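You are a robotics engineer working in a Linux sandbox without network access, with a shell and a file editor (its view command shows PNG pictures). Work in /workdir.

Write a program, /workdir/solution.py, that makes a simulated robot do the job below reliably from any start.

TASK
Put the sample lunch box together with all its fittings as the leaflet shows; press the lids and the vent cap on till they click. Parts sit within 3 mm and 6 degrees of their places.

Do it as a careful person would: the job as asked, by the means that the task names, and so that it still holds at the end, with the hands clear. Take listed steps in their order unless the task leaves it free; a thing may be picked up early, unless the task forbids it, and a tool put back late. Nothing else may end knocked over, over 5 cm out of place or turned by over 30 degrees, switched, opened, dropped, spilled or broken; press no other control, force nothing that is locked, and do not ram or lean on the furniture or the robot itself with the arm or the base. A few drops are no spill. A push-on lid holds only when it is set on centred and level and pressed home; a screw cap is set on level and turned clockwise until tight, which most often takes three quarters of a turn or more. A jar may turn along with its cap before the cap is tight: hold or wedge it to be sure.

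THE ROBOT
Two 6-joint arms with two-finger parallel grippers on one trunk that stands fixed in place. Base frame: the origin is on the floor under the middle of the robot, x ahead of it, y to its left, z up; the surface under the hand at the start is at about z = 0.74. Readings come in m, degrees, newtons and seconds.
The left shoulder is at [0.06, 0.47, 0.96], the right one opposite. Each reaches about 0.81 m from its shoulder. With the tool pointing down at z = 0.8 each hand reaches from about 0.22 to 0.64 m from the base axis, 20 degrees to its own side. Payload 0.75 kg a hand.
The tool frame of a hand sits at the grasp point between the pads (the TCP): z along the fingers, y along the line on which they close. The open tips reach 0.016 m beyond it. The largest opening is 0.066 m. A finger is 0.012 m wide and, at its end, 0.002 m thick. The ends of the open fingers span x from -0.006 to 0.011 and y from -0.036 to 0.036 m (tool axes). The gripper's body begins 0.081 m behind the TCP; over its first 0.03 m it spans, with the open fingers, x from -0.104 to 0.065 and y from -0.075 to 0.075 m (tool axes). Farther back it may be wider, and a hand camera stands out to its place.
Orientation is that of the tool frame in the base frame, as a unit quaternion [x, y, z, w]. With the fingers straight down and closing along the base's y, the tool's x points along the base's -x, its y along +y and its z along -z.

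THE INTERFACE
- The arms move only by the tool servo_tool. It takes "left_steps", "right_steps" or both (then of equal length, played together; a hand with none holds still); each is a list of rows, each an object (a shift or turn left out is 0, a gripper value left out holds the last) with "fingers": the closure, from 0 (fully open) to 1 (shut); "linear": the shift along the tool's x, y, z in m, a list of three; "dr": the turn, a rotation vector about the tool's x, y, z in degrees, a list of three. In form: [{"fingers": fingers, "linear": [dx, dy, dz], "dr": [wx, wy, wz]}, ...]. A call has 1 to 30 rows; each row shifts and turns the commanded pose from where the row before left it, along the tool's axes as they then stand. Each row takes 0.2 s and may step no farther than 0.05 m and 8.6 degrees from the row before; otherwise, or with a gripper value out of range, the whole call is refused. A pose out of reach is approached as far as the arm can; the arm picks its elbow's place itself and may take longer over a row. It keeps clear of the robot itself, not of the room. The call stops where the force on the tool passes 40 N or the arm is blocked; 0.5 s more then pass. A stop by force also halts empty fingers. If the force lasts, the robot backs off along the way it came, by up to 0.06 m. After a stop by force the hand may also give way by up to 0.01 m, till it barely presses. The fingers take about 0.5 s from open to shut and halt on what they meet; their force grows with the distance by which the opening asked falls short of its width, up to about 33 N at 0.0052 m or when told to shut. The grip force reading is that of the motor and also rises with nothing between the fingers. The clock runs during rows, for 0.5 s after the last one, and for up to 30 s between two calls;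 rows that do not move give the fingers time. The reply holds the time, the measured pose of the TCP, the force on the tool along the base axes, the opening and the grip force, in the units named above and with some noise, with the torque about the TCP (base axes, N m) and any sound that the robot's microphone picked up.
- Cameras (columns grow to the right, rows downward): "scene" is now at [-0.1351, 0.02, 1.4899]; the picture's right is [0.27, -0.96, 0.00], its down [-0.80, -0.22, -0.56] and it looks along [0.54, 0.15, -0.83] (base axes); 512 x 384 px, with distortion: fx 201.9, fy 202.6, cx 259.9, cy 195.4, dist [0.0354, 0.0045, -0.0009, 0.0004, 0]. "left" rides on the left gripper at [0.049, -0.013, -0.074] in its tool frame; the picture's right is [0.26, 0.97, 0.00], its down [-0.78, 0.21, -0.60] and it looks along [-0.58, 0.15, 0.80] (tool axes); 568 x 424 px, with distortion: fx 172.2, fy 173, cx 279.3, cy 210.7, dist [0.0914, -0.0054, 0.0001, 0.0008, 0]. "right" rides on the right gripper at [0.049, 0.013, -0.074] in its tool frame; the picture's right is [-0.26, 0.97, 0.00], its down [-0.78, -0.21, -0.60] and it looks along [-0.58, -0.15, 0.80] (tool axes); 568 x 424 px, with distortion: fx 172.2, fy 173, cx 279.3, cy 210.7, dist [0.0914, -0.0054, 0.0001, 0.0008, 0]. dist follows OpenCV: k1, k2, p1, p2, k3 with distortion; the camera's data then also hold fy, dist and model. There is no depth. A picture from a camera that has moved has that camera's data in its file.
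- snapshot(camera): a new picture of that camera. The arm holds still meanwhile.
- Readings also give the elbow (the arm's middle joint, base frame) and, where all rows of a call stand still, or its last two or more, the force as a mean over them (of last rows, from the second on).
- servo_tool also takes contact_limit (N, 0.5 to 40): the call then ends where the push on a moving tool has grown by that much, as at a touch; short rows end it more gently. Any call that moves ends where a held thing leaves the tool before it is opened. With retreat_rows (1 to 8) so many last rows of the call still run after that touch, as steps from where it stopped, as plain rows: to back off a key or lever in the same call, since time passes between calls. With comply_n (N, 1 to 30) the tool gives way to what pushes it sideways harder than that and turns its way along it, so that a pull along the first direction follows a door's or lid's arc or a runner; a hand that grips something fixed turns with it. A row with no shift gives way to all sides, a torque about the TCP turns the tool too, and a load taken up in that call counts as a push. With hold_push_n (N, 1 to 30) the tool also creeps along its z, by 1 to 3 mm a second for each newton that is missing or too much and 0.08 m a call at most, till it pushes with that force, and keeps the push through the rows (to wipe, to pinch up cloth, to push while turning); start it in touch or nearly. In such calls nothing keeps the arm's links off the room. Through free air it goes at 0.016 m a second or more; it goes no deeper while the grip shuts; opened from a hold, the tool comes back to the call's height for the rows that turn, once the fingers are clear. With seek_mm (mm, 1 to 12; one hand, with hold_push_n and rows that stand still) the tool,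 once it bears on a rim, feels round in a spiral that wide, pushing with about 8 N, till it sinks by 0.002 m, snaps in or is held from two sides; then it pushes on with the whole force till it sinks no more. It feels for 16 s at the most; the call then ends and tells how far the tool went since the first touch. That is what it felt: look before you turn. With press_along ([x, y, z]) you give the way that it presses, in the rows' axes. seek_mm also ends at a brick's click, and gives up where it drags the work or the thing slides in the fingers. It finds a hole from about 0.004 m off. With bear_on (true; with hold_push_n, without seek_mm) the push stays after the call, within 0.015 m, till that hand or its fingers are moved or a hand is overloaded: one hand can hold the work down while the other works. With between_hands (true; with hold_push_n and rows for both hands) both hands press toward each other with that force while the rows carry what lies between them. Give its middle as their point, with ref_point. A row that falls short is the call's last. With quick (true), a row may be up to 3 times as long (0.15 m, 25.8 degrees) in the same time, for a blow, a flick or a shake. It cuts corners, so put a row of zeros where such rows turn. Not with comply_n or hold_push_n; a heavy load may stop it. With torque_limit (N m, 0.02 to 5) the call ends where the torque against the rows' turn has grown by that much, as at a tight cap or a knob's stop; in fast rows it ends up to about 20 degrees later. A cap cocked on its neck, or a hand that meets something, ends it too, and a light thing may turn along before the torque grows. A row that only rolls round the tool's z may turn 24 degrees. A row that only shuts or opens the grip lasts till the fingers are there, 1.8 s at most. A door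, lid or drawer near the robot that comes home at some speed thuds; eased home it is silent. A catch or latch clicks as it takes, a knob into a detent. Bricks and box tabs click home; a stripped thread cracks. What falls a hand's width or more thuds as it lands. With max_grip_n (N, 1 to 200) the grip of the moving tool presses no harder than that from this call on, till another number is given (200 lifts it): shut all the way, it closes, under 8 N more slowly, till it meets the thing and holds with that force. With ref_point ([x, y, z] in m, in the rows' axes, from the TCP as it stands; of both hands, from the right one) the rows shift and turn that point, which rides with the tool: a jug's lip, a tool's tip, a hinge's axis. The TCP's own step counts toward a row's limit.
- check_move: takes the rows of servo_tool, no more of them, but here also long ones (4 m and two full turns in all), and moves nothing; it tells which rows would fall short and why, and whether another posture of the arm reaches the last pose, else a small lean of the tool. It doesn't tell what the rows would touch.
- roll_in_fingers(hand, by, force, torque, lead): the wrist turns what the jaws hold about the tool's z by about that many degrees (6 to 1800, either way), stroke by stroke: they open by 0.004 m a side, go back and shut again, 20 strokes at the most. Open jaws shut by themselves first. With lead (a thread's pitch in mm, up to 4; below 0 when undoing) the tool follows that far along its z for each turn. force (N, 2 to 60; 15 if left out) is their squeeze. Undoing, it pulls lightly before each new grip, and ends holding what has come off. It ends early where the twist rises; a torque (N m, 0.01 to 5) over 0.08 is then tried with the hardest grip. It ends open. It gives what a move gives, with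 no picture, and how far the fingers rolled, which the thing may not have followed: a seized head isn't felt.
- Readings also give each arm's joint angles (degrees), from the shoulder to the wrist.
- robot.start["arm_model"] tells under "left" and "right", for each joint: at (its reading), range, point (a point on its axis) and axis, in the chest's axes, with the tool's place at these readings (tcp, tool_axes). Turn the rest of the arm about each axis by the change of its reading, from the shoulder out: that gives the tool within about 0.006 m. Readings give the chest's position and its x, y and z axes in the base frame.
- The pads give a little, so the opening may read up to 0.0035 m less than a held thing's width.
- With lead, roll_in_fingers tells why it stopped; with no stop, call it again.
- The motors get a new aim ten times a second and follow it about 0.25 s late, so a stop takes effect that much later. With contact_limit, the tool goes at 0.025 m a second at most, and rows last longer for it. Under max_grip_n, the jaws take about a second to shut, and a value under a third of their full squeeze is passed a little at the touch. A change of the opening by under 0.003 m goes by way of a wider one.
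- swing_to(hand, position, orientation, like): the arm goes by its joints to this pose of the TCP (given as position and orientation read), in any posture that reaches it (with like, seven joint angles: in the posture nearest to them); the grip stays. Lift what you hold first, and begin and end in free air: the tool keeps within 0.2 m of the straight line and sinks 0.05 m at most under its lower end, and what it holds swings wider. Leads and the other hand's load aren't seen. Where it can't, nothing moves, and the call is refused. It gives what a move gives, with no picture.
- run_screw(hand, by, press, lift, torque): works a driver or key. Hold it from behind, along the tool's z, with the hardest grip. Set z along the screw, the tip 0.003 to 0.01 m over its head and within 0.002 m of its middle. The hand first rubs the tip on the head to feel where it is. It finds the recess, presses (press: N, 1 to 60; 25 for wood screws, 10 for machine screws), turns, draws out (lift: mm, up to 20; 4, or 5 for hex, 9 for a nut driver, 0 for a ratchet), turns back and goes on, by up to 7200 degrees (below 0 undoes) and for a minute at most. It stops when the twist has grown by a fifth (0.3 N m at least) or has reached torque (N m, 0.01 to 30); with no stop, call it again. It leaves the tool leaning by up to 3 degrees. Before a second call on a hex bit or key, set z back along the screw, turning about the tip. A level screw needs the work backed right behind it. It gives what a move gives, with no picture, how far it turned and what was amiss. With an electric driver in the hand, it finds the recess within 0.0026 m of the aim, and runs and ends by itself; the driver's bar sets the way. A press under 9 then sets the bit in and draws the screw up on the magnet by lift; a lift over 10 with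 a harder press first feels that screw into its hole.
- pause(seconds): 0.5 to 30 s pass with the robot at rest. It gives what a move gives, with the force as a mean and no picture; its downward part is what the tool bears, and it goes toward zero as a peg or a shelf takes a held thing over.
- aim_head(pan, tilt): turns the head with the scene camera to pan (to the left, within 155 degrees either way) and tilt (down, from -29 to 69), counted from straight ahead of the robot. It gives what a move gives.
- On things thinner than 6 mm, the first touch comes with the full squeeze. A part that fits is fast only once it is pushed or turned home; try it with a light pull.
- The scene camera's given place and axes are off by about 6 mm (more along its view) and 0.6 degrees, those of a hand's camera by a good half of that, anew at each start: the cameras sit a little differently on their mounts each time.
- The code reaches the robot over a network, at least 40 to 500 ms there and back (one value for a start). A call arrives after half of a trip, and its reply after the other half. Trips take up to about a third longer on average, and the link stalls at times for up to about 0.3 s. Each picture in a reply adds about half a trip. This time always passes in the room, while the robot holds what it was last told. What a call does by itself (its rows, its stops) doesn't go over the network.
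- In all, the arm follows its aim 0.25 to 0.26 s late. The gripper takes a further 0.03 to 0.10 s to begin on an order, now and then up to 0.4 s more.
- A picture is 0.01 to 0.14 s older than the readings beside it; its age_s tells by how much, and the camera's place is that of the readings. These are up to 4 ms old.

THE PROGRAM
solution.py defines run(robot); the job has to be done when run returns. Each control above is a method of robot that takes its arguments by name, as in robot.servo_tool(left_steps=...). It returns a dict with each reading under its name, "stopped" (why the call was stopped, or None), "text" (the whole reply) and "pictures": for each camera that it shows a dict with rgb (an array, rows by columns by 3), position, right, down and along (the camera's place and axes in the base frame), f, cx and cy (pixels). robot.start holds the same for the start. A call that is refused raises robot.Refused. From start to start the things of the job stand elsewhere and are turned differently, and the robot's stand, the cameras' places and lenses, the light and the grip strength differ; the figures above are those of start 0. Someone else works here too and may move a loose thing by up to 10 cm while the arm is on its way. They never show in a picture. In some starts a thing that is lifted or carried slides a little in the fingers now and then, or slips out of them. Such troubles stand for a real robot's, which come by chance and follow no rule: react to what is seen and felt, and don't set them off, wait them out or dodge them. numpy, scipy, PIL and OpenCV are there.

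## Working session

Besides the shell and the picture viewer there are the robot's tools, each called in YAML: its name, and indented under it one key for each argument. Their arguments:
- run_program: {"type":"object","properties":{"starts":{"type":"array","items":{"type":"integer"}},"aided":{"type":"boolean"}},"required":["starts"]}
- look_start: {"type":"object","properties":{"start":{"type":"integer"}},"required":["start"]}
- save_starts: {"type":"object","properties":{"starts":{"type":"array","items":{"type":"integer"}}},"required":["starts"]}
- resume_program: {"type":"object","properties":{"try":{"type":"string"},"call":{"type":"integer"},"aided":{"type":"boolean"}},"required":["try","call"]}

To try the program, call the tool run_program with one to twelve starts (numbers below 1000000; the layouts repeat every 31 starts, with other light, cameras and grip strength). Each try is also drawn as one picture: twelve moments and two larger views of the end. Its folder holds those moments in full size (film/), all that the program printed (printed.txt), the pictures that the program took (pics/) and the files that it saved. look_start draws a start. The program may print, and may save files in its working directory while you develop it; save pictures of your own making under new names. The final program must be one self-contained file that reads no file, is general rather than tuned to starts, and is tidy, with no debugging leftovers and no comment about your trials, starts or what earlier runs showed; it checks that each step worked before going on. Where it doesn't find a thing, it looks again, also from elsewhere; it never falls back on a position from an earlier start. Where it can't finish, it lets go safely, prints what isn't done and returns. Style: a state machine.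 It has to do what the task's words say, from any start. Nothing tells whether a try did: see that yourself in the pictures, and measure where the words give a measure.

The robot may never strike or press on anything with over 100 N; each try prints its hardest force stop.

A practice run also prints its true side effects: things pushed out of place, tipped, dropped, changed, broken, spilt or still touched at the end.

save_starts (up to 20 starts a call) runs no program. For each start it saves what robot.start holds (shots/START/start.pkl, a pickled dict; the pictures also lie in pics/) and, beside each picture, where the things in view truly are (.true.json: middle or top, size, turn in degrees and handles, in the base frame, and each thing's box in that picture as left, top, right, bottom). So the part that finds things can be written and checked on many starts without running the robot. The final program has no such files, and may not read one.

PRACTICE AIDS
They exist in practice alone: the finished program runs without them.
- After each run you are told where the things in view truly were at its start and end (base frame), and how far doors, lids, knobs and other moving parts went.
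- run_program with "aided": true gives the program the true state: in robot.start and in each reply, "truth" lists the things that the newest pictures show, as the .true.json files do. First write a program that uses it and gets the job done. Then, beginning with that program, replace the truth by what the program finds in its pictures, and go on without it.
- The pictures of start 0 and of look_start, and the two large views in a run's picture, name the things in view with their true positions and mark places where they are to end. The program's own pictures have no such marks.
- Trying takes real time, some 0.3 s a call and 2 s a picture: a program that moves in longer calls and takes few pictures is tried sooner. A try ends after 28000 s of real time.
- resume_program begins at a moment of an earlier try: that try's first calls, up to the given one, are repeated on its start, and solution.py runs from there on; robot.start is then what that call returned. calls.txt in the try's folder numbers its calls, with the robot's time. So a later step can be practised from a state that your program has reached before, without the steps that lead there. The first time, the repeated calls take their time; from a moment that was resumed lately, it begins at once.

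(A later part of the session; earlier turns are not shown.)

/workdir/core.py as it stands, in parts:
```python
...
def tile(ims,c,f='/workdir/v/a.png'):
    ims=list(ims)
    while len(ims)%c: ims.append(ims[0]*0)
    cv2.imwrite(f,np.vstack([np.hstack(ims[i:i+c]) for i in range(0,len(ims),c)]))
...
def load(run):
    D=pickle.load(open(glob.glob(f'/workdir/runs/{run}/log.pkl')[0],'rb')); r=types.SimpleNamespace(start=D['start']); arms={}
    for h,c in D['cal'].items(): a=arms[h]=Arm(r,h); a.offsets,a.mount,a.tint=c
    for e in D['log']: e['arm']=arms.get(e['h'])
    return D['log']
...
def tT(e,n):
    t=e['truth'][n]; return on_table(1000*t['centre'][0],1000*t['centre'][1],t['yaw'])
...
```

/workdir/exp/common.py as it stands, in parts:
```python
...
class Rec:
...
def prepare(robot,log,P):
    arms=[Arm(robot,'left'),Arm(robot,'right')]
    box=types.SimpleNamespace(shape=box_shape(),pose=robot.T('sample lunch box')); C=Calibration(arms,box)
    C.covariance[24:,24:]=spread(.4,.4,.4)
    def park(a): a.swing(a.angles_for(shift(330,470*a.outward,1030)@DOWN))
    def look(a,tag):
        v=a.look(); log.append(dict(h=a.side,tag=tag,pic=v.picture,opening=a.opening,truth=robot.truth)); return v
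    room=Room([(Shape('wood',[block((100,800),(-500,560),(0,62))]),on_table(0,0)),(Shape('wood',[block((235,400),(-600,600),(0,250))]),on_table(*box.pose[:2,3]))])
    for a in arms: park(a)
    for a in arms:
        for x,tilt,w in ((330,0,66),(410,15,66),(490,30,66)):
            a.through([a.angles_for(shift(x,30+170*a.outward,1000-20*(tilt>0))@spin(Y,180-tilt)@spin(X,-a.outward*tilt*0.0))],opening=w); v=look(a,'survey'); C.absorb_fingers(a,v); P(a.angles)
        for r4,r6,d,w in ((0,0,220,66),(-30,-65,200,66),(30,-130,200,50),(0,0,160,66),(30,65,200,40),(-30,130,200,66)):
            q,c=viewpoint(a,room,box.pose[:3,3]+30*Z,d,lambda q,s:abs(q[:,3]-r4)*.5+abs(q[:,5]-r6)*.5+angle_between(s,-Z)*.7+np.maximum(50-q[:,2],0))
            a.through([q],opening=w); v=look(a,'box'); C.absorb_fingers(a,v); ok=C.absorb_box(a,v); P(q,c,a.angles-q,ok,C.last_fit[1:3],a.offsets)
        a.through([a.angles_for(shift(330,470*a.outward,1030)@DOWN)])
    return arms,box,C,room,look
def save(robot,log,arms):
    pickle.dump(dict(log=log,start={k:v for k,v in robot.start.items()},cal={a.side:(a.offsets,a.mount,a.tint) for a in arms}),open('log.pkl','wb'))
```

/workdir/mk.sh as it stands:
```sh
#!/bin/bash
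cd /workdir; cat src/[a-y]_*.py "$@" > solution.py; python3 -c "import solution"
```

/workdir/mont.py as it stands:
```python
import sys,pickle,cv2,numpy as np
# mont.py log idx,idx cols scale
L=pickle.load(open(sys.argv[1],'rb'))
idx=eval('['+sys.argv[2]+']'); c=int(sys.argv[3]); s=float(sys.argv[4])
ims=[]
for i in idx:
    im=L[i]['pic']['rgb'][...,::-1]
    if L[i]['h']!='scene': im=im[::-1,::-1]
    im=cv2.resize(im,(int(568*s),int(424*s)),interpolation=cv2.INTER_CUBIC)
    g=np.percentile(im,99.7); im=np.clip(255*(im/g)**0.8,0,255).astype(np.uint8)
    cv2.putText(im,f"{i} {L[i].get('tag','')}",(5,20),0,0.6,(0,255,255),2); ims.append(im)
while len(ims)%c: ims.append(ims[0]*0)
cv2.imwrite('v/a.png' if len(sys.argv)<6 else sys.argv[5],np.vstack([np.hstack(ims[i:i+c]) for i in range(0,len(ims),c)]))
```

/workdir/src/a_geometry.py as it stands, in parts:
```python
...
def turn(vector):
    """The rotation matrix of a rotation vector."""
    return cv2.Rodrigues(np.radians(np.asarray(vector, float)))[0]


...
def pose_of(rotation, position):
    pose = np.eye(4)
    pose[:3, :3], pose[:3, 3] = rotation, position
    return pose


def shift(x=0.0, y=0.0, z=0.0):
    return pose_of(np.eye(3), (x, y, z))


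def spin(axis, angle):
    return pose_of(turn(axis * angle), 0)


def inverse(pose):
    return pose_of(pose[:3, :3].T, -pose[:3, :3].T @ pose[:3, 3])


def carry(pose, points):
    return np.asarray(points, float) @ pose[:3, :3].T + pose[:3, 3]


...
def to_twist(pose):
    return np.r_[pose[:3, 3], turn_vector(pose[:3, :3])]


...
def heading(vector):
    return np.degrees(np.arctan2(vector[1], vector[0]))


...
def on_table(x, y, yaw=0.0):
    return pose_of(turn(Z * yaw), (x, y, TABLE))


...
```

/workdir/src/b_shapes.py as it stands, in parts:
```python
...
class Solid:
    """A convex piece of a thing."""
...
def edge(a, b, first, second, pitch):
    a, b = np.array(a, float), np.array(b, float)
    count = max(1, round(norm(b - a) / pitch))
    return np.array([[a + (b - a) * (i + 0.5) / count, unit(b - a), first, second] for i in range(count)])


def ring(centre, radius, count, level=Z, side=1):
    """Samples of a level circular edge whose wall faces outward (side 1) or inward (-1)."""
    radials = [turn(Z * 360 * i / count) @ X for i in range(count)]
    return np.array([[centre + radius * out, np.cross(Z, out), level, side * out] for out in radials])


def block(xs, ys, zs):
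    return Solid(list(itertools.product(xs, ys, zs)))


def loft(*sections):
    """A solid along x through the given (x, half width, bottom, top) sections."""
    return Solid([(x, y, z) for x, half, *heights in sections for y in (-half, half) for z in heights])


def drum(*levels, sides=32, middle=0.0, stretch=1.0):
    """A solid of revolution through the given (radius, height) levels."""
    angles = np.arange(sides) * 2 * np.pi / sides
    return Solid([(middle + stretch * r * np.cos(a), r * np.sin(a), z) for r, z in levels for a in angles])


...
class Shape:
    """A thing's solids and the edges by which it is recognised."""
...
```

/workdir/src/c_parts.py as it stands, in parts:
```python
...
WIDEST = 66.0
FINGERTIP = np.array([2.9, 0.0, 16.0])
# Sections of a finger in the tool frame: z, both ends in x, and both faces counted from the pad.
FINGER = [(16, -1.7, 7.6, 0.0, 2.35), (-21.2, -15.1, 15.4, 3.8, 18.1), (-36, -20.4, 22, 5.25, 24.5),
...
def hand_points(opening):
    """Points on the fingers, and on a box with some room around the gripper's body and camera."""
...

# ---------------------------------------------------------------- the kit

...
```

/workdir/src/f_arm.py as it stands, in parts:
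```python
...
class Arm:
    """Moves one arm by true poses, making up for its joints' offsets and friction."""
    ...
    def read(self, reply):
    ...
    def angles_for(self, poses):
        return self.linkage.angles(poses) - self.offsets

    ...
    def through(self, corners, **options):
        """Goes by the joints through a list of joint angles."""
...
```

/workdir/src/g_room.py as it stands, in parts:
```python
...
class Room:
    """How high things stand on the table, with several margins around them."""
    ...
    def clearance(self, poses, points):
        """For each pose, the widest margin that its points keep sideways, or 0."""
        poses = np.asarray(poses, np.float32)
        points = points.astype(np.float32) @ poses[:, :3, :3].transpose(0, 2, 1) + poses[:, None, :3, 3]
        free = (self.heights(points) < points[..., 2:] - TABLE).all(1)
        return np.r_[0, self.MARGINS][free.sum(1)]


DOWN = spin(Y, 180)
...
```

View /workdir/v/a.png

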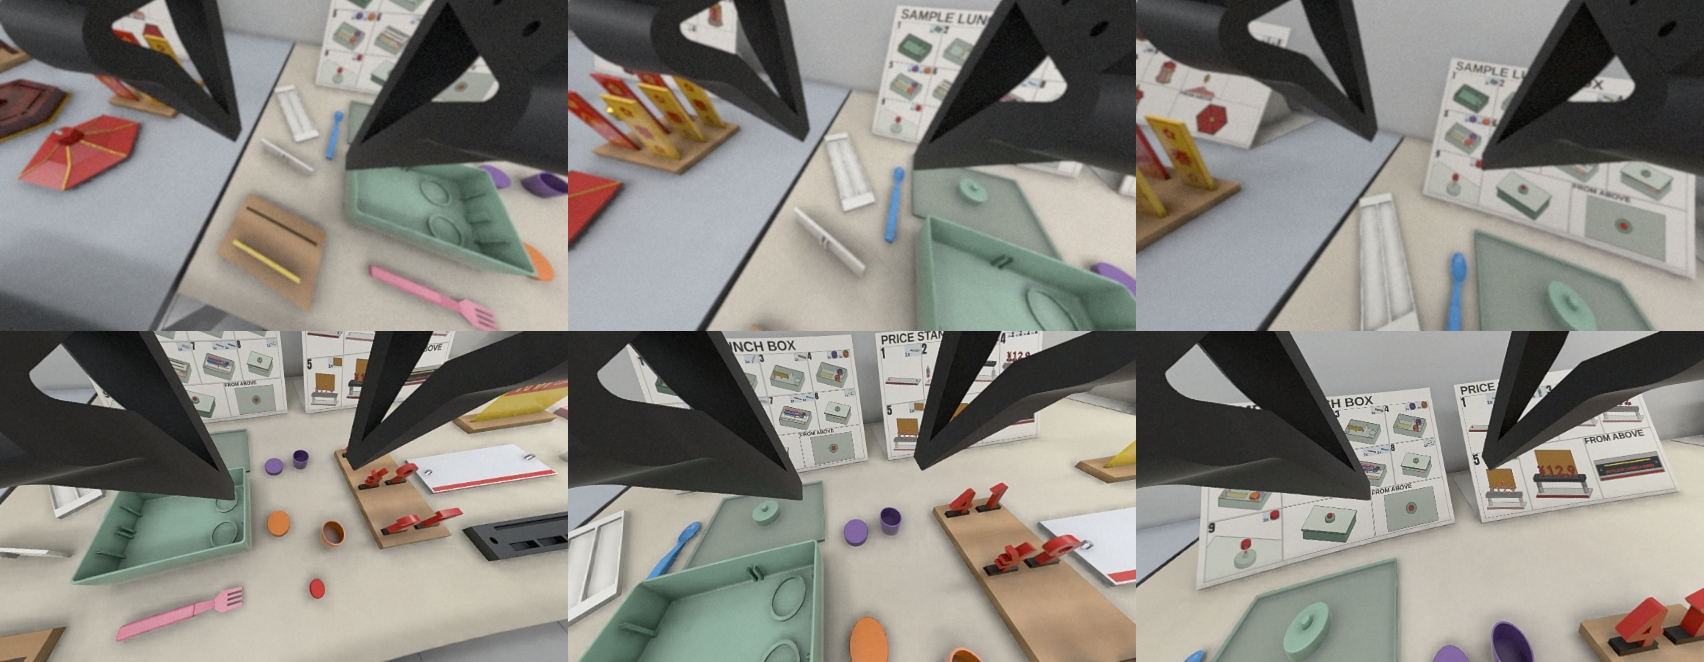

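```bash
cd /workdir; cp src/c_parts.py exp/c_parts_param.py; python3 - <<'E'
s=open('/workdir/src/c_parts.py').read()
s=s[:s.index('# ---------------------------------------------------------------- the kit')]
s=s.replace('FINGERTIP = np.array([2.9, 0.0, 16.0])\n','')
s+='''Grasp = namedtuple("Grasp", "pose width cost")


def pinches(point, across, inward, width, sweep=50, leans=(0,), cost=0):
    """Grasps that close along `across`, with the tips as deep as `point`, tilted in many ways."""
    grasps = []
    for side, tilt, lean in itertools.product((1, -1), range(-sweep, sweep + 1, 5), leans):
        upright = pose_of(np.c_[np.cross(side * across, inward), side * across, inward], point)
        corner = 4.5 * np.cos(np.radians(tilt)) + 4.7 * abs(np.sin(np.radians(tilt)))
        pose = upright @ shift(z=-corner) @ spin(X, lean) @ spin(Y, tilt) @ shift(-2.9, 0, -11.5)
        grasps.append(Grasp(pose, width, cost + (tilt / 15) ** 2 + 2 * abs(lean)))
    return grasps


# ---------------------------------------------------------------- the kit

SAME = np.eye(4)
TWOFOLD = [SAME, spin(Z, 180)]
ROUND = [spin(Z, angle) for angle in range(0, 360, 10)]


class Thing:
    """A thing on the table, on another thing or in a hand.

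    `turns` leave it looking the same, `lies` are the ways it can rest on the table, and it
    belongs at `seat` on `base`, which it begins to touch `lead` above that place.
    """

    def __init__(self, name, shape, turns=(SAME,), lies=(SAME,), grasps=(), base=None, seat=None, lead=0.0):
        self.name, self.shape, self.turns, self.grasps = name, shape, np.array(turns), grasps
        self.lies = [SAME if lie is SAME else self.grounded(lie) for lie in lies]
        self.base, self.seat, self.lead = base, seat, lead
        self.carrier = self.local = None

    def grounded(self, attitude):
        middle = carry(attitude, self.shape.middle)
        return shift(-middle[0], -middle[1], -carry(attitude, self.shape.corners)[:, 2].min()) @ attitude

    @property
    def pose(self):
        return self.local if self.carrier is None else self.carrier.pose @ self.local

    @pose.setter
    def pose(self, pose):
        self.local = pose if self.carrier is None else inverse(self.carrier.pose) @ pose

    def ride(self, carrier, pose):
        self.carrier = carrier
        self.pose = pose

    @property
    def goal(self):
        return self.base.pose @ self.seat


def box_shape():
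    half_x, half_y, top, wall = 94.65, 62.65, 61.8, 2.4
    solids = [block((-half_x, half_x), (-half_y, half_y), (1.4, 3)), block((86, 92.5), (-6, 6), (3, 38))]
    edges = []
    for side in (-1, 1):
        solids += [block((-half_x, half_x), (side * half_y, side * (half_y - wall)), (1.4, top)),
                   block((side * half_x, side * (half_x - wall)), (-half_y, half_y), (1.4, top))]
        solids += [block((end * 87, end * 92.5), (side * 28.7, side * 31.7), (3, 51)) for end in (-1, 1)]
        for out, half, along in ((side * Y, half_y, X * (half_x - 7)), (side * X, half_x, Y * (half_y - 7))):
            for middle, first, second in ((out * half + Z * top, Z, out), (out * (half - wall) + Z * top, Z, -out),
                                          (out * half + Z * 1.4, -Z, out)):
                edges.append(edge(middle - along, middle + along, first, second, 2.0))
        seat = np.array([51, side * 29, 9])
        edges += [ring(seat, 18.5, 36, side=-1), ring(seat, 21.4, 36)]
    return Shape("green", solids, edges)


def grooved_divider(box):
    shape = Shape("white", [block((-59.4, 59.4), (-2, 2), (0, 35))]
                  + [block((side * 2.5, side * 5.5), (2, 7), (12, 33)) for side in (-1, 1)])
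    grasps = []
    for x in (-40, -28, -17, 17, 28, 40):
        grasps += pinches((x, 0, 24), Y, -Z, 4, cost=abs(x) / 8)
        grasps += pinches((x, -1.7, 17.5), Z, -Y, 35) + pinches((x, 4.5, 17.5), Z, Y, 35)
    return Thing("grooved divider", shape, lies=(SAME, spin(X, 90), spin(X, -90)), grasps=grasps,
                 base=box, seat=shift(8, 0, 3) @ spin(Z, 90), lead=59)


def short_divider(box):
    grasps = [grasp for x in (-30, -15, 0, 15, 30) for grasp in pinches((x, 0, 24), Y, -Z, 4, cost=abs(x) / 8)]
    grasps += [grasp for x in (-30, 30) for grasp in pinches((x, -1.7, 17.5), Z, -Y, 35)]
    return Thing("short divider", Shape("yellow", [block((-48.6, 48.6), (-2, 2), (0, 34.8))]), TWOFOLD,
                 (SAME, spin(X, 90)), grasps, box, shift(-43, 0, 3), lead=59)


def pot(box, colour, y):
    shape = Shape(colour, [drum((17.9, 1.5), (17.9, 28))], marks=[ring(28 * Z, 16.3, 32, side=-1)])
    return Thing(colour + " pot", shape, ROUND, grasps=pinches((0, 0, 18), Y, -Z, 36), base=box,
                 seat=shift(51, y, 3), lead=6)


def pot_lid(base):
    shape = Shape(base.shape.colour, [drum((20.4, 0.3), (20.4, 10.6), (19.3, 11.6))])
    return Thing(base.name + " lid", shape, ROUND, grasps=pinches((0, 0, 3), Y, -Z, 41), base=base,
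                 seat=shift(z=20), lead=8)


def cutlery_rest(box):
    solids = [block((-90.6, 90.6), (-28, 28), (1, 3)), block((-73, 73), (-1.2, 1.2), (3, 9))]
    for side in (-1, 1):
        solids += [block((side * 73, side * 90.6), (-28, 28), (3, 9)), block((-73, 73), (side * 25.9, side * 28), (3, 9))]
    grasps = [grasp for x in range(-75, 76, 25) for grasp in pinches((x, 0, 1.5), Y, -Z, 56, cost=abs(x) / 8)]
    return Thing("cutlery rest", Shape("white", solids), TWOFOLD, grasps=grasps, base=box, seat=shift(z=38), lead=24)


def cutlery(name, colour, head, rest, y):
    handle = Solid([(x, side * half, z) for x in (-68.5, 10.4) for side in (-1, 1)
                    for half, z in ((4.9, 0.3), (5.95, 1.3), (5.95, 12), (4.85, 13))])
    grasps = [grasp for x in (-50, -35, -20, -5) for grasp in pinches((x, 0, 4.6), Y, -Z, 12, cost=abs(x + 17) / 6)]
    return Thing(name, Shape(colour, [handle] + head), grasps=grasps, base=rest, seat=shift(0, y, 3), lead=6)


def box_lid(box):
    shape = Shape("green", [block((-98.6, 98.6), (-66.7, 66.7), (0.6, 8.8)), drum((20.5, 8.8), (20.5, 26)),
                            drum((4, 26), (4, 35.1), sides=12)])
    grasps = [grasp for angle in range(0, 180, 15) for grasp in pinches((0, 0, 13), turn(Z * angle) @ Y, -Z, 41, 60)]
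    return Thing("box lid", shape, TWOFOLD, grasps=grasps, base=box, seat=shift(z=56), lead=6)


def vent_cap(lid):
    shape = Shape("red", [drum((9.85, 0.3), (9.85, 15), (8.75, 16))])
    return Thing("vent cap", shape, ROUND, grasps=pinches((0, 0, 5), Y, -Z, 20), base=lid, seat=shift(z=26), lead=9)


def fittings(box):
    """The parts that go into and onto the box, in the leaflet's order."""
    pots = [pot(box, "orange", -29), pot(box, "purple", 29)]
    rest, lid = cutlery_rest(box), box_lid(box)
    spoon = cutlery("spoon", "blue", [loft((10.4, 5.1, 1, 11.3), (38, 4, 1, 5.5)), drum(
        (5.7, 1), (11.35, 6), (11.35, 7), sides=20, middle=51.2, stretch=1.65)], rest, -13.6)
    fork = cutlery("fork", "pink", [loft((10.4, 5.2, 1, 11.9), (33.2, 4.2, 1, 5.2)), loft(
        (33.2, 4.2, 1, 5.2), (42.6, 10.2, 1, 5.2), (70.1, 10.2, 1, 5.2))], rest, 13.6)
    return [grooved_divider(box), short_divider(box), *pots, *map(pot_lid, pots), rest, spoon, fork, lid, vent_cap(lid)]
'''
open('/workdir/src/c_parts.py','w').write(s)
E
python3 mont.py runs/005_start1/log.pkl 0,1,2,3,4,5,6,7,8,9,10,11 4 0.6 v/a.png 2>&1 | tail -1
```

```text
(no output)
```

View /workdir/v/a.png

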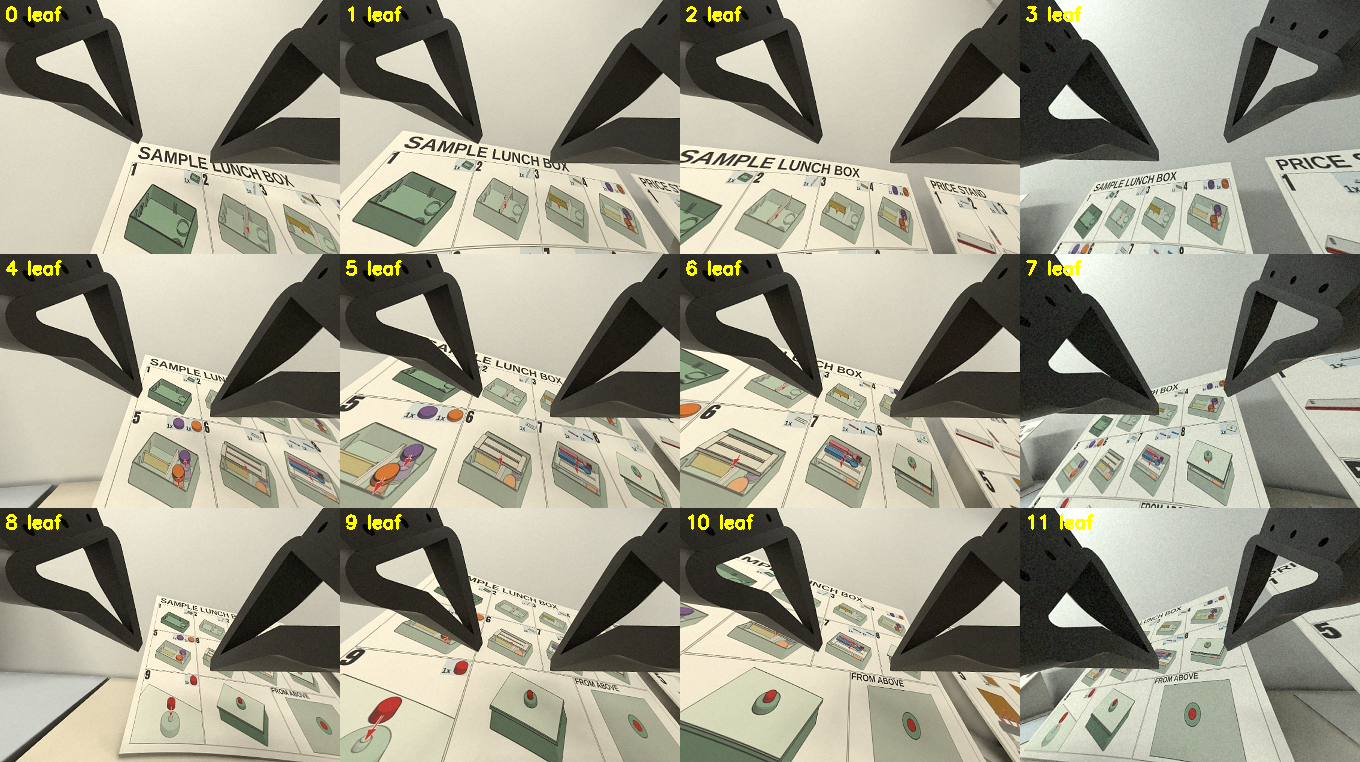

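```bash
cd /workdir; cat > src/i_planning.py <<'E'


# ---------------------------------------------------------------- planning

RISE = 70.0
CRAMP = np.array([np.inf, 25, 14, 0, 5, 0, 0, 0])
Reach = namedtuple("Reach", "costs turns clearances")


def strain(arm, tools, *others):
    """How awkward tool poses are for an arm that must also get straight to the other poses."""
    first, cost = arm.angles_for(tools), 0
    for angles in (first, *map(arm.angles_for, others)):
        margin = arm.linkage.margin(angles)
        fine = (margin > 0) & (abs(angles - first).max(-1) < 70)
        cost = cost + np.where(fine, np.maximum(20 - margin, 0) ** 2 / 60, np.inf)
    return cost


def reach(arm, room, thing, pose):
    """For each grasp, the cost of holding a thing at a pose, and which of its turns is best."""
    tools = pose @ thing.turns[:, None] @ np.array([grasp.pose for grasp in thing.grasps])
    costs = strain(arm, tools, shift(z=RISE) @ tools) + np.where(tools[..., 2, 2] < -0.45, 0, np.inf)
    widths, clearances = np.array([grasp.width for grasp in thing.grasps]), np.zeros(costs.shape, int)
    for width in set(widths):
        chosen = np.isfinite(costs) & (widths == width)
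        clearances[chosen] = room.clearance(tools[chosen], hand_points(width + 3))
    costs += CRAMP[clearances]
    best = costs.argmin(0), np.arange(len(widths))
    return Reach(costs[best], thing.turns[best[0]], clearances[best])
E
cat >> core.py <<'E'
import json
NAMES={'grooved divider':'grooved divider','short divider':'short divider','orange pot':'orange sauce pot','purple pot':'purple sauce pot','orange pot lid':'orange pot lid','purple pot lid':'purple pot lid','cutlery rest':'cutlery rest','spoon':'thick spoon','fork':'thick fork','box lid':'lunch box lid','vent cap':'vent cap','box':'sample lunch box','divider holder':'divider holder','numeral holder':'numeral holder'}
def shot_truth(s):
    d={}
    for f in glob.glob(f'/workdir/shots/{s}/pics/*.true.json'):
        j=json.load(open(f))
        for t in (j if isinstance(j,list) else j.get('things',j.get('truth'))): d[t['name']]=t
    return d
E
cat > t.py <<'E'
exec(open('core.py').read())
for s in range(31):
    st=pickle.load(open(f'shots/{s}/start.pkl','rb')); r=types.SimpleNamespace(start=st); arms=[Arm(r,h) for h in('left','right')]; e={'truth':shot_truth(s)}
    box=Thing('box',box_shape()); box.pose=tT(e,NAMES['box']); parts=fittings(box)
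    for p in parts: p.pose=tT(e,NAMES[p.name])
    g=parts[0]; z=e['truth'][g.name]['centre'][2]
    g.pose=g.pose@(g.lies[2] if z<.752 else shift(z=5*(z>.76))); parts[1].pose=parts[1].pose@shift(z=5)
    two=e['truth']['two numeral']['centre']
    fixed=[(Shape('wood',[block((-70,70),(-21,64),(0,17))]),parts[1].pose@shift(z=-5)),(Shape('wood',[block((-20,180),(-80,24),(0,77))]),on_table(1000*two[0],1000*two[1])),(box.shape,box.pose)]
    o='%2d %3.0f %4.0f %4.0f'%(s,*box.pose[:2,3],heading(box.pose[:3,0])+90)
    for p in parts:
        room=Room(fixed+[(q.shape,q.pose) for q in parts if q is not p]); gc=np.array([g.cost for g in p.grasps])
        A=[reach(a,room,p,p.pose).costs for a in arms]; B=[reach(a,room,p,p.goal).costs for a in arms]; d=[(a+b+gc).min() for a,b in zip(A,B)]
        f=lambda C:''.join(c if np.isfinite(x).any() else '' for c,x in zip('lr',C)) or '!'
        o+=' %6s'%('%s%.0f'%('LR'[np.argmin(d)],min(d)) if min(d)<1e9 else f(A)+'>'+f(B))
        p.ride(p.base,p.goal)
    print(o)
E
time python3 t.py
```

```text
 0 480   10    0  lr>lr     L0    R16     R9    R14    R17     L2    L16    L16   !>lr     R3
 1 480  110    0    l>l     L0     L7    L13    L21    r>l     L0    L14    r>l    L20    R13
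 2 472  -15    4  lr>lr     L1    R14     R7    R15    R15     L3    R29    R58   !>lr     R2
 3 430   60    0   l>lr     L0     L8    R11    R15    R20     L0   r>lr    L14     L6     R3
 4 521   64   -5    l>l     L1   lr>l    L11    r>l    r>l     L3    L22    L26   !>lr    R10
 5 476  -32    0   l>lr     L2    R11     R7    R14    R15     L7    R17    R32     R9     R2
 6 418   33    2  lr>lr     L0    R14     R7    R17    R15     L0    L22    R19     L2     R2
 7 469   26    1   l>lr     L0    R15     R9    R15    R18     L1    L22   !>lr   !>lr     R6
 8 419   -8   -1   l>lr     L0     R5     R2    R14    R14     L1    L16    L25    R12     R1
 9 463   67  -11   lr>l     L0    R35     L2   lr>l    r>l     L0    L28    L18   !>lr     R5
10 430   10    0   l>lr     L0    R10     R7    R14    R15     L0    L15    L15   !>lr     R2
11 424  125   -3     L2     L0    L12     L6    L46   lr>l     L0    L16    L20     L1     R8
12 469    2   -3   l>lr     L1    R14     R8    R19    R16     L2    L16    L19   !>lr     R2
13 480   60    0   l>lr     L0   lr>l    r>l    r>l    r>l     L1    L15    L15   !>lr     L1
14 480   10    0   !>lr     L0    R16     R9    R14    R17     L2    L16    L17   !>lr     R3
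15 410   -6    2   l>lr     L0     R5     R2    R14    R14     L0    R26    L20    L17     R1
16 474   18   -5   l>lr     L0    R15     R9    R23    R18     L3    L22    L17   !>lr     R3
17 413  103    2   lr>l     L0     L2     L2   r>lr    L17     L0    L19   r>lr     L1     R5
18 530  160    0    l>l     L0   lr>l    L11    L39    r>l     L0    L14    L20    !>l     L0
19 480  160    0     L2     L0    L11     L6    !>l    L57     L0    L14    !>l     L2     L0
20 468   41    3   l>lr     L0   r>lr    R11    R17    R20     L1    L26   !>lr    L22     R8
21 430   60    0  lr>lr     L0    R26     L6    R15    R21     L0    L14    L14     L6     R3
22 470   51   -2     L2     L0    R30    R19    R23    L20     L0    L21    L49   !>lr     L2
23 417   14    2     L2     L0     R8     R2    R14    R15     L0    L26    R20    R23     R2
24 510   83   -6    l>l     L0    r>l   lr>l    r>l    r>l    L10    L21    L31   !>lr     L8
25 480   10    0     L4     L0    R16     R9    R14    R17     L2    L16    R29   !>lr     R3
26 415   10   -1     L2     L0     R7     R2    R14    R14     L0    L16    L20    L21     R1
27 464   50    0   l>lr     L0    L26     L8    R17    R22     L0    L14    L44    L42     R5
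28 480   10    0   l>lr     L0    R16     R9    R14    R17     L3    L16    L17   !>lr     R3
29 480   60    0  lr>lr     L0   lr>l    r>l    r>l    L19     L0    L15    L15   !>lr     R8
30 430   60    0     L2     L0    R20     L9    R15    R20     L0    L14    L14    R11     R3
real	0m45.683s
user	0m43.944s
sys	0m1.771s
```

```bash
cd /workdir; cat > t2.py <<'E'
exec(open('core.py').read())
ims=[]
for s in range(31):
    e={'truth':shot_truth(s)}; im=np.full((190,270,3),235,np.uint8); f=lambda p:np.round(16*np.c_[(460-p[:,1])/3,(760-p[:,0])/3]).astype(np.int32)
    for y in(470,-470): cv2.circle(im,tuple(map(int,f(np.array([[60,y]]))[0])),16*199,(200,200,200),1,16,4)
    for n,t in e['truth'].items():
        c={'orange':(0,130,255),'purple':(200,0,140),'fork':(200,120,255),'spoon':(255,100,0),'vent':(0,0,255),'lunch':(80,170,80),'short':(0,200,200),'grooved':(0,0,0)}; c=([v for k,v in c.items() if k in n]+[(120,120,120)])[0]
        sz=500*np.array(t['size']); sz[1]=17.5 if n=='grooved divider' and t['centre'][2]<.755 else sz[1]
        P=carry(tT(e,n),np.array([(1,1,0),(1,-1,0),(-1,-1,0),(-1,1,0)])*sz)
        if abs(sz[0]-sz[1])<1: cv2.circle(im,tuple(map(int,f(P).mean(0))),int(16*sz[0]/3),c,1 if 'sauce' in n else -1,16,4)
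        else: cv2.polylines(im,[f(P)],True,c,1,16,4)
    cv2.putText(im,str(s),(3,14),0,.5,0); im[0]=0; im[:,0]=0; ims.append(im)
tile(ims,6)
E
python3 t2.py
cat > exp/t3.py <<'E'
def run(robot):
    robot=Rec(robot); out=open('out.txt','w'); log=[]; t0=time.time()
    def P(*a): print('%.0f'%(time.time()-t0),*a,file=out,flush=True)
    arms,box,C,room,look=prepare(robot,log,lambda *a:0)
    L,R=arms
    def probe(a,T,tag):
        tw=to_twist(inverse(a.command)@T); r=robot.check_move(**{a.side+'_steps':[dict(linear=list(tw[:3]/1000),dr=list(tw[3:]))]}); P(tag,a.linkage.angles(T),r['text'][-260:])
    R.through([R.angles_for(shift(300,-200,900)@DOWN)])
    for x,y,z,yaw,t in((230,-200,760,0,0),(230,-200,760,0,30),(230,-200,780,0,45),(230,-200,760,170,0),(200,-100,760,90,0),(170,-100,760,0,0),(230,-320,760,0,0),(260,-320,760,0,20),(260,-100,830,0,40),(658,-470,760,0,0),(662,-470,760,0,0)): probe(R,shift(x,y,z)@spin(Z,yaw)@spin(Y,180-t),(x,y,z,yaw,t))
    A=shift(400,-10,1010)@spin(Z,-90)@spin(Y,110); R.through([R.angles_for(shift(400,-170,1010)@spin(Z,90)@spin(Y,100))])
    for T in (A,shift(400,60,900)@DOWN,shift(400,60,900)@spin(Z,90)@DOWN,shift(400,60,900)@spin(Z,-90)@DOWN):
        L.through([L.angles_for(T)]); look(R,'hand'); log[-1]['other']=L.pose; P(L.angles_for(T)-L.angles,L.reply['text'][-200:])
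    for y in (-30,-50,-70,-90,-110): probe(L,shift(400,y,900)@spin(Z,-90)@DOWN,y)
    save(robot,log,arms)
E
sed -i 's/((330,0,66),(410,15,66),(490,30,66))/((320,-3,66),(420,5,66),(510,14,66))/; s/shift(x,30+170\*a.outward,1000-20\*(tilt>0))@spin(Y,180-tilt)@spin(X,-a.outward\*tilt\*0.0)/shift(x,20+180*a.outward,1025)@spin(Y,180-tilt)@spin(Z,15*a.outward)/' exp/common.py; ./mk.sh exp/common.py exp/t3.py
```

```text
(no output)
```

View /workdir/v/a.png

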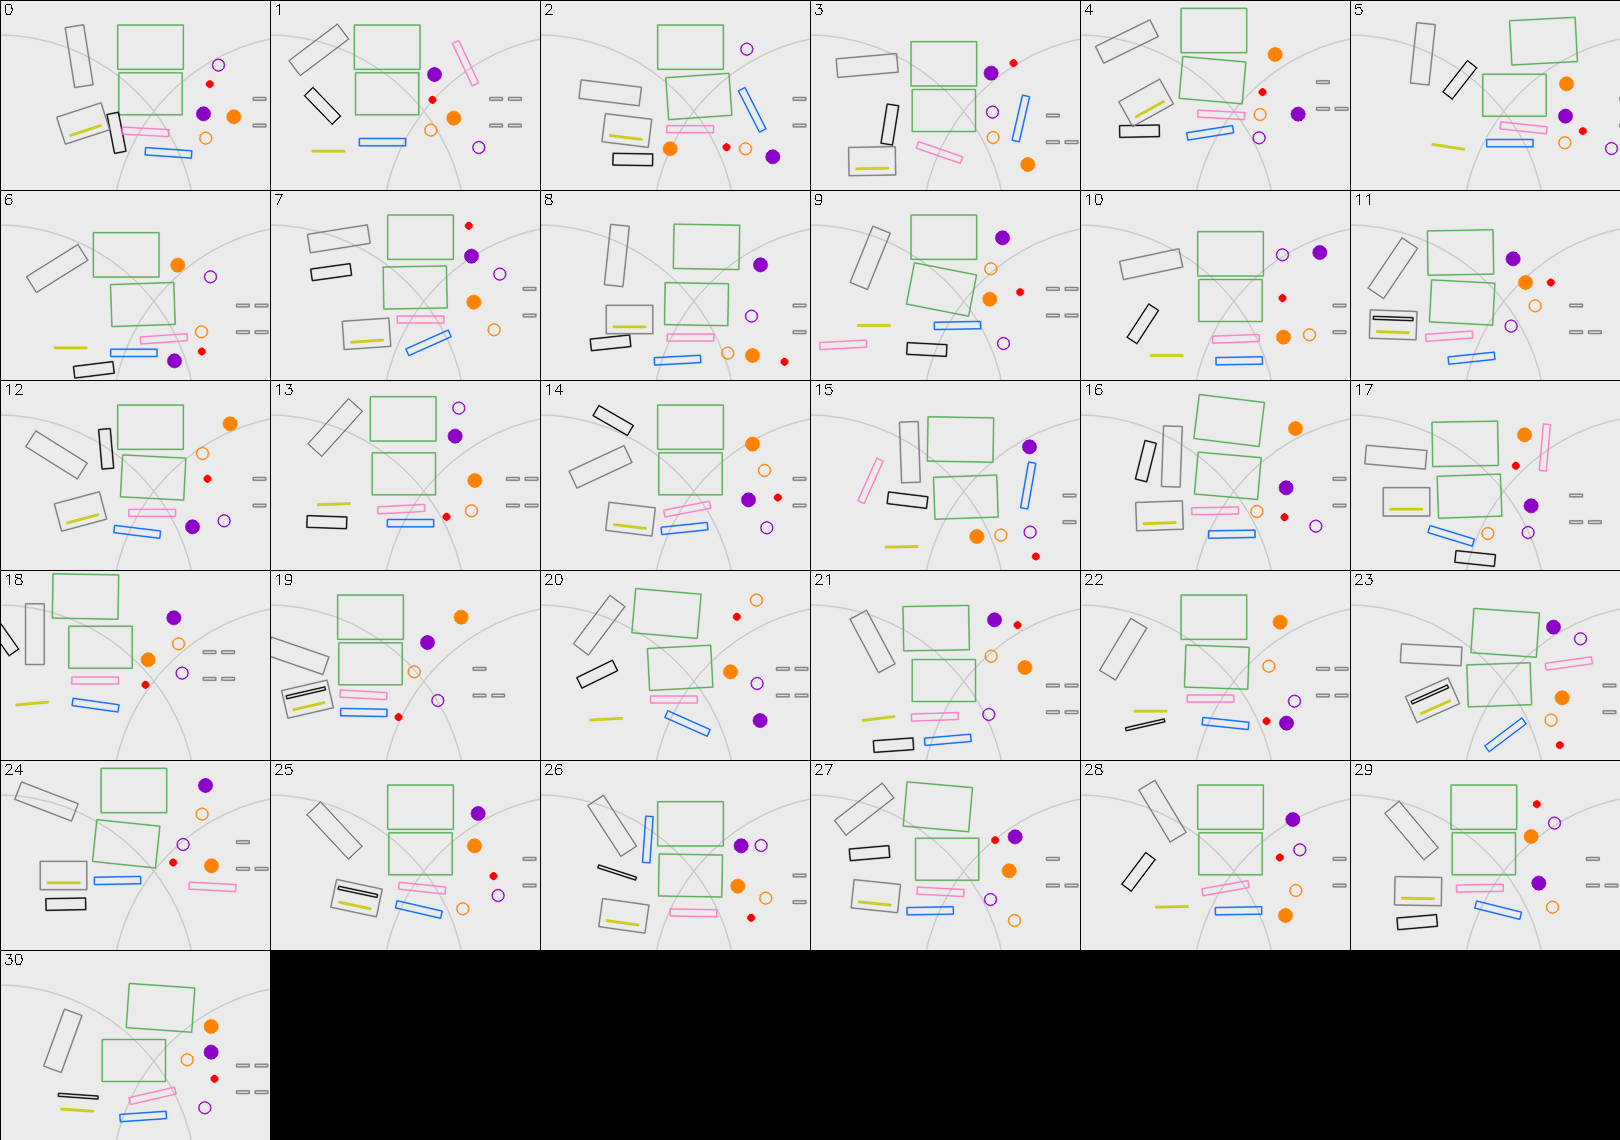

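run_program:
  starts: [4]
  aided: true

```text
start 4: the program ran to its end; ended at 139 s after 67 calls; force stops 0; side effects: none; picture: runs/012_start4/film.png
truly, at the start (base frame, m): sample lunch box middle [0.521, 0.064, 0.771], turned -95.0 degrees; grooved divider middle [0.368, 0.283, 0.748], turned -89.0 degrees; short divider middle [0.434, 0.252, 0.762], turned -61.0 degrees; orange sauce pot middle [0.418, -0.079, 0.754], turned -70.0 degrees; purple sauce pot middle [0.348, -0.076, 0.754], turned -2.0 degrees; cutlery rest middle [0.637, 0.321, 0.744], turned -64.0 degrees; thick spoon middle [0.363, 0.071, 0.746], turned -81.0 degrees; thick fork middle [0.417, 0.038, 0.746], turned -93.0 degrees; orange pot lid middle [0.598, -0.124, 0.746], turned -133.0 degrees; purple pot lid middle [0.419, -0.193, 0.746], turned 80.0 degrees; lunch box lid middle [0.67, 0.06, 0.757], turned -90.0 degrees; vent cap middle [0.485, -0.086, 0.748], turned 18.0 degrees; divider holder middle [0.453, 0.263, 0.748], turned -61.0 degrees; two numeral middle [0.435, -0.267, 0.78], turned -90.0 degrees; seven numeral middle [0.435, -0.323, 0.78], turned -90.0 degrees; yuan sign middle [0.515, -0.267, 0.78], turned -90.0 degrees
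truly, at the end (base frame, m): sample lunch box middle [0.521, 0.064, 0.771], turned -95.0 degrees; grooved divider middle [0.368, 0.283, 0.748], turned -89.0 degrees; short divider middle [0.434, 0.252, 0.762], turned -61.0 degrees; orange sauce pot middle [0.418, -0.079, 0.754], turned -70.0 degrees; purple sauce pot middle [0.348, -0.076, 0.754], turned -2.0 degrees; cutlery rest middle [0.637, 0.321, 0.744], turned -64.0 degrees; thick spoon middle [0.363, 0.071, 0.746], turned -81.0 degrees; thick fork middle [0.417, 0.038, 0.746], turned -93.0 degrees; orange pot lid middle [0.598, -0.124, 0.746], turned -133.0 degrees; purple pot lid middle [0.419, -0.193, 0.746], turned 80.0 degrees; lunch box lid middle [0.67, 0.06, 0.757], turned -90.0 degrees; vent cap middle [0.485, -0.086, 0.748], turned 18.0 degrees; two numeral middle [0.435, -0.267, 0.78], turned -90.0 degrees; divider holder middle [0.453, 0.263, 0.748], turned -61.0 degrees; yuan sign middle [0.515, -0.267, 0.78], turned -90.0 degrees; seven numeral middle [0.435, -0.323, 0.78], turned -90.0 degrees
```

```bash
cd /workdir; cat $(ls -d runs/* | tail -1)/out.txt | grep -v '^chest\|^head\|^left_\|^right_' | cut -c1-330
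```

```text
67 (230, -200, 760, 0, 0) [ 57.82  21.5  127.69  -0.    30.8   57.82] right hand would fall short: row 1 (row 1: the arm would meet the robot's body; short by 0.006 m and 0.0 degrees; no clear posture reaches the last pose from here; it does with the tool turned by [-11.0, 11.0, 0.0] degrees about the base axes)
67 (230, -200, 760, 0, 30) [ 75.46  22.94 136.13 -68.35  31.38 138.39] right hand would fall short: row 1 (row 1: the arm would meet the robot's body; short by 0.038 m and 7.0 degrees; no clear posture reaches the last pose from here)
67 (230, -200, 780, 0, 45) [ 83.94  24.93 137.4  -78.46  45.86 155.12] right hand would fall short: row 1 (row 1: the arm would meet the robot's body; short by 0.037 m and 11.0 degrees; no clear posture reaches the last pose from here)
67 (230, -200, 760, 170, 0) [  57.82   21.5   127.69    0.     30.8  -112.18] every row is in reach
68 (200, -100, 760, 90, 0) [ 69.29  30.23 109.71   0.    40.06 -20.71] right hand would fall short: row 1 (row 1: the arm would meet the robot's body; short by 0.067 m and 29.0 degrees; no clear posture reaches the last pose from here)
68 (170, -100, 760, 0, 0) [ 73.46  29.07 112.09  -0.    38.84  73.46] right hand would fall short: row 1 (row 1: the arm would meet the robot's body; short by 0.052 m and 0.0 degrees; no clear posture reaches the last pose from here)
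68 (230, -320, 760, 0, 0) [ 41.44  12.21 147.3   -0.    20.49  41.44] right hand would fall short: row 1 (row 1: the arm would meet the robot's body; short by 0.01 m and 0.0 degrees; no clear posture reaches the last pose from here; it does with the tool turned by [-11.0, 11.0, 0.0] degrees about the base axes)
69 (260, -320, 760, 0, 20) [ 48.74  13.18 152.7  -87.69  14.91 134.58] right hand would fall short: row 1 (row 1: the arm would meet the robot's body; short by 0.024 m and 2.0 degrees; no clear posture reaches the last pose from here; it does with the tool turned by [-10.0, 11.0, -4.0] degrees about the base axes)
69 (260, -100, 830, 0, 40) [ 79.06  24.54 114.14 -56.72  49.02 120.82] every row is in reach
69 (658, -470, 760, 0, 0) [ 0.   69.59 29.85  0.   80.56  0.  ] every row is in reach
69 (662, -470, 760, 0, 0) [ 0.   72.3  24.38  0.   83.32  0.  ] right hand would fall short: row 1 (row 1: joint 2 at its end (1 is at the shoulder); short by 0.004 m and 0.0 degrees; no clear posture reaches the last pose from here; it does with the tool turned by [0.0, -15.0, 0.0] degrees about the base axes)
79 [ 0.16  0.42 -0.04 -0.97  0.23  0.71] .238]
left joints allow a turn about the tool's z of: [70.0, -280.0]
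85 [ 0.07  0.21 -0.32 -0.04  0.1  -0.03] 238]
left joints allow a turn about the tool's z of: [220.0, -120.0]
89 [ 0.02 -0.09  0.04  0.09  0.16 -0.02] .238]
left joints allow a turn about the tool's z of: [310.0, -30.0]
94 [ 0.    0.13  0.07 -0.22 -0.16  0.18] 238]
left joints allow a turn about the tool's z of: [130.0, -210.0]
95 -30 [-55.79  65.77  11.23  -0.   103.01  34.21] left hand would fall short: row 1 (row 1: the arm is stretched; short by 0.018 m and 1.0 degrees; no clear posture reaches the last pose from here; it does with the tool turned by [-21.0, -21.0, 0.0] degrees about the base axes)
95 -50 [-56.83  66.1   11.23  -0.   102.67  33.17] left hand would fall short: row 1 (row 1: the arm is stretched; short by 0.035 m and 1.0 degrees; no clear posture reaches the last pose from here; it does with the tool turned by [-21.0, -21.0, 0.0] degrees about the base axes)
95 -70 [-57.81  66.43  11.23  -0.   102.35  32.19] left hand would fall short: row 1 (row 1: the arm is stretched; short by 0.056 m and 1.0 degrees; no clear posture reaches the last pose from here; it does with the tool turned by [-21.0, -21.0, 0.0] degrees about the base axes)
96 -90 [-58.74  66.74  11.23  -0.   102.03  31.26] left hand would fall short: row 1 (row 1: the arm is stretched; short by 0.077 m and 2.0 degrees; no clear posture reaches the last pose from here)
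96 -110 [-59.63  67.04  11.23  -0.   101.74  30.37] left hand would fall short: row 1 (row 1: the arm is stretched; short by 0.094 m and 2.0 degrees; no clear posture reaches the last pose from here)
```

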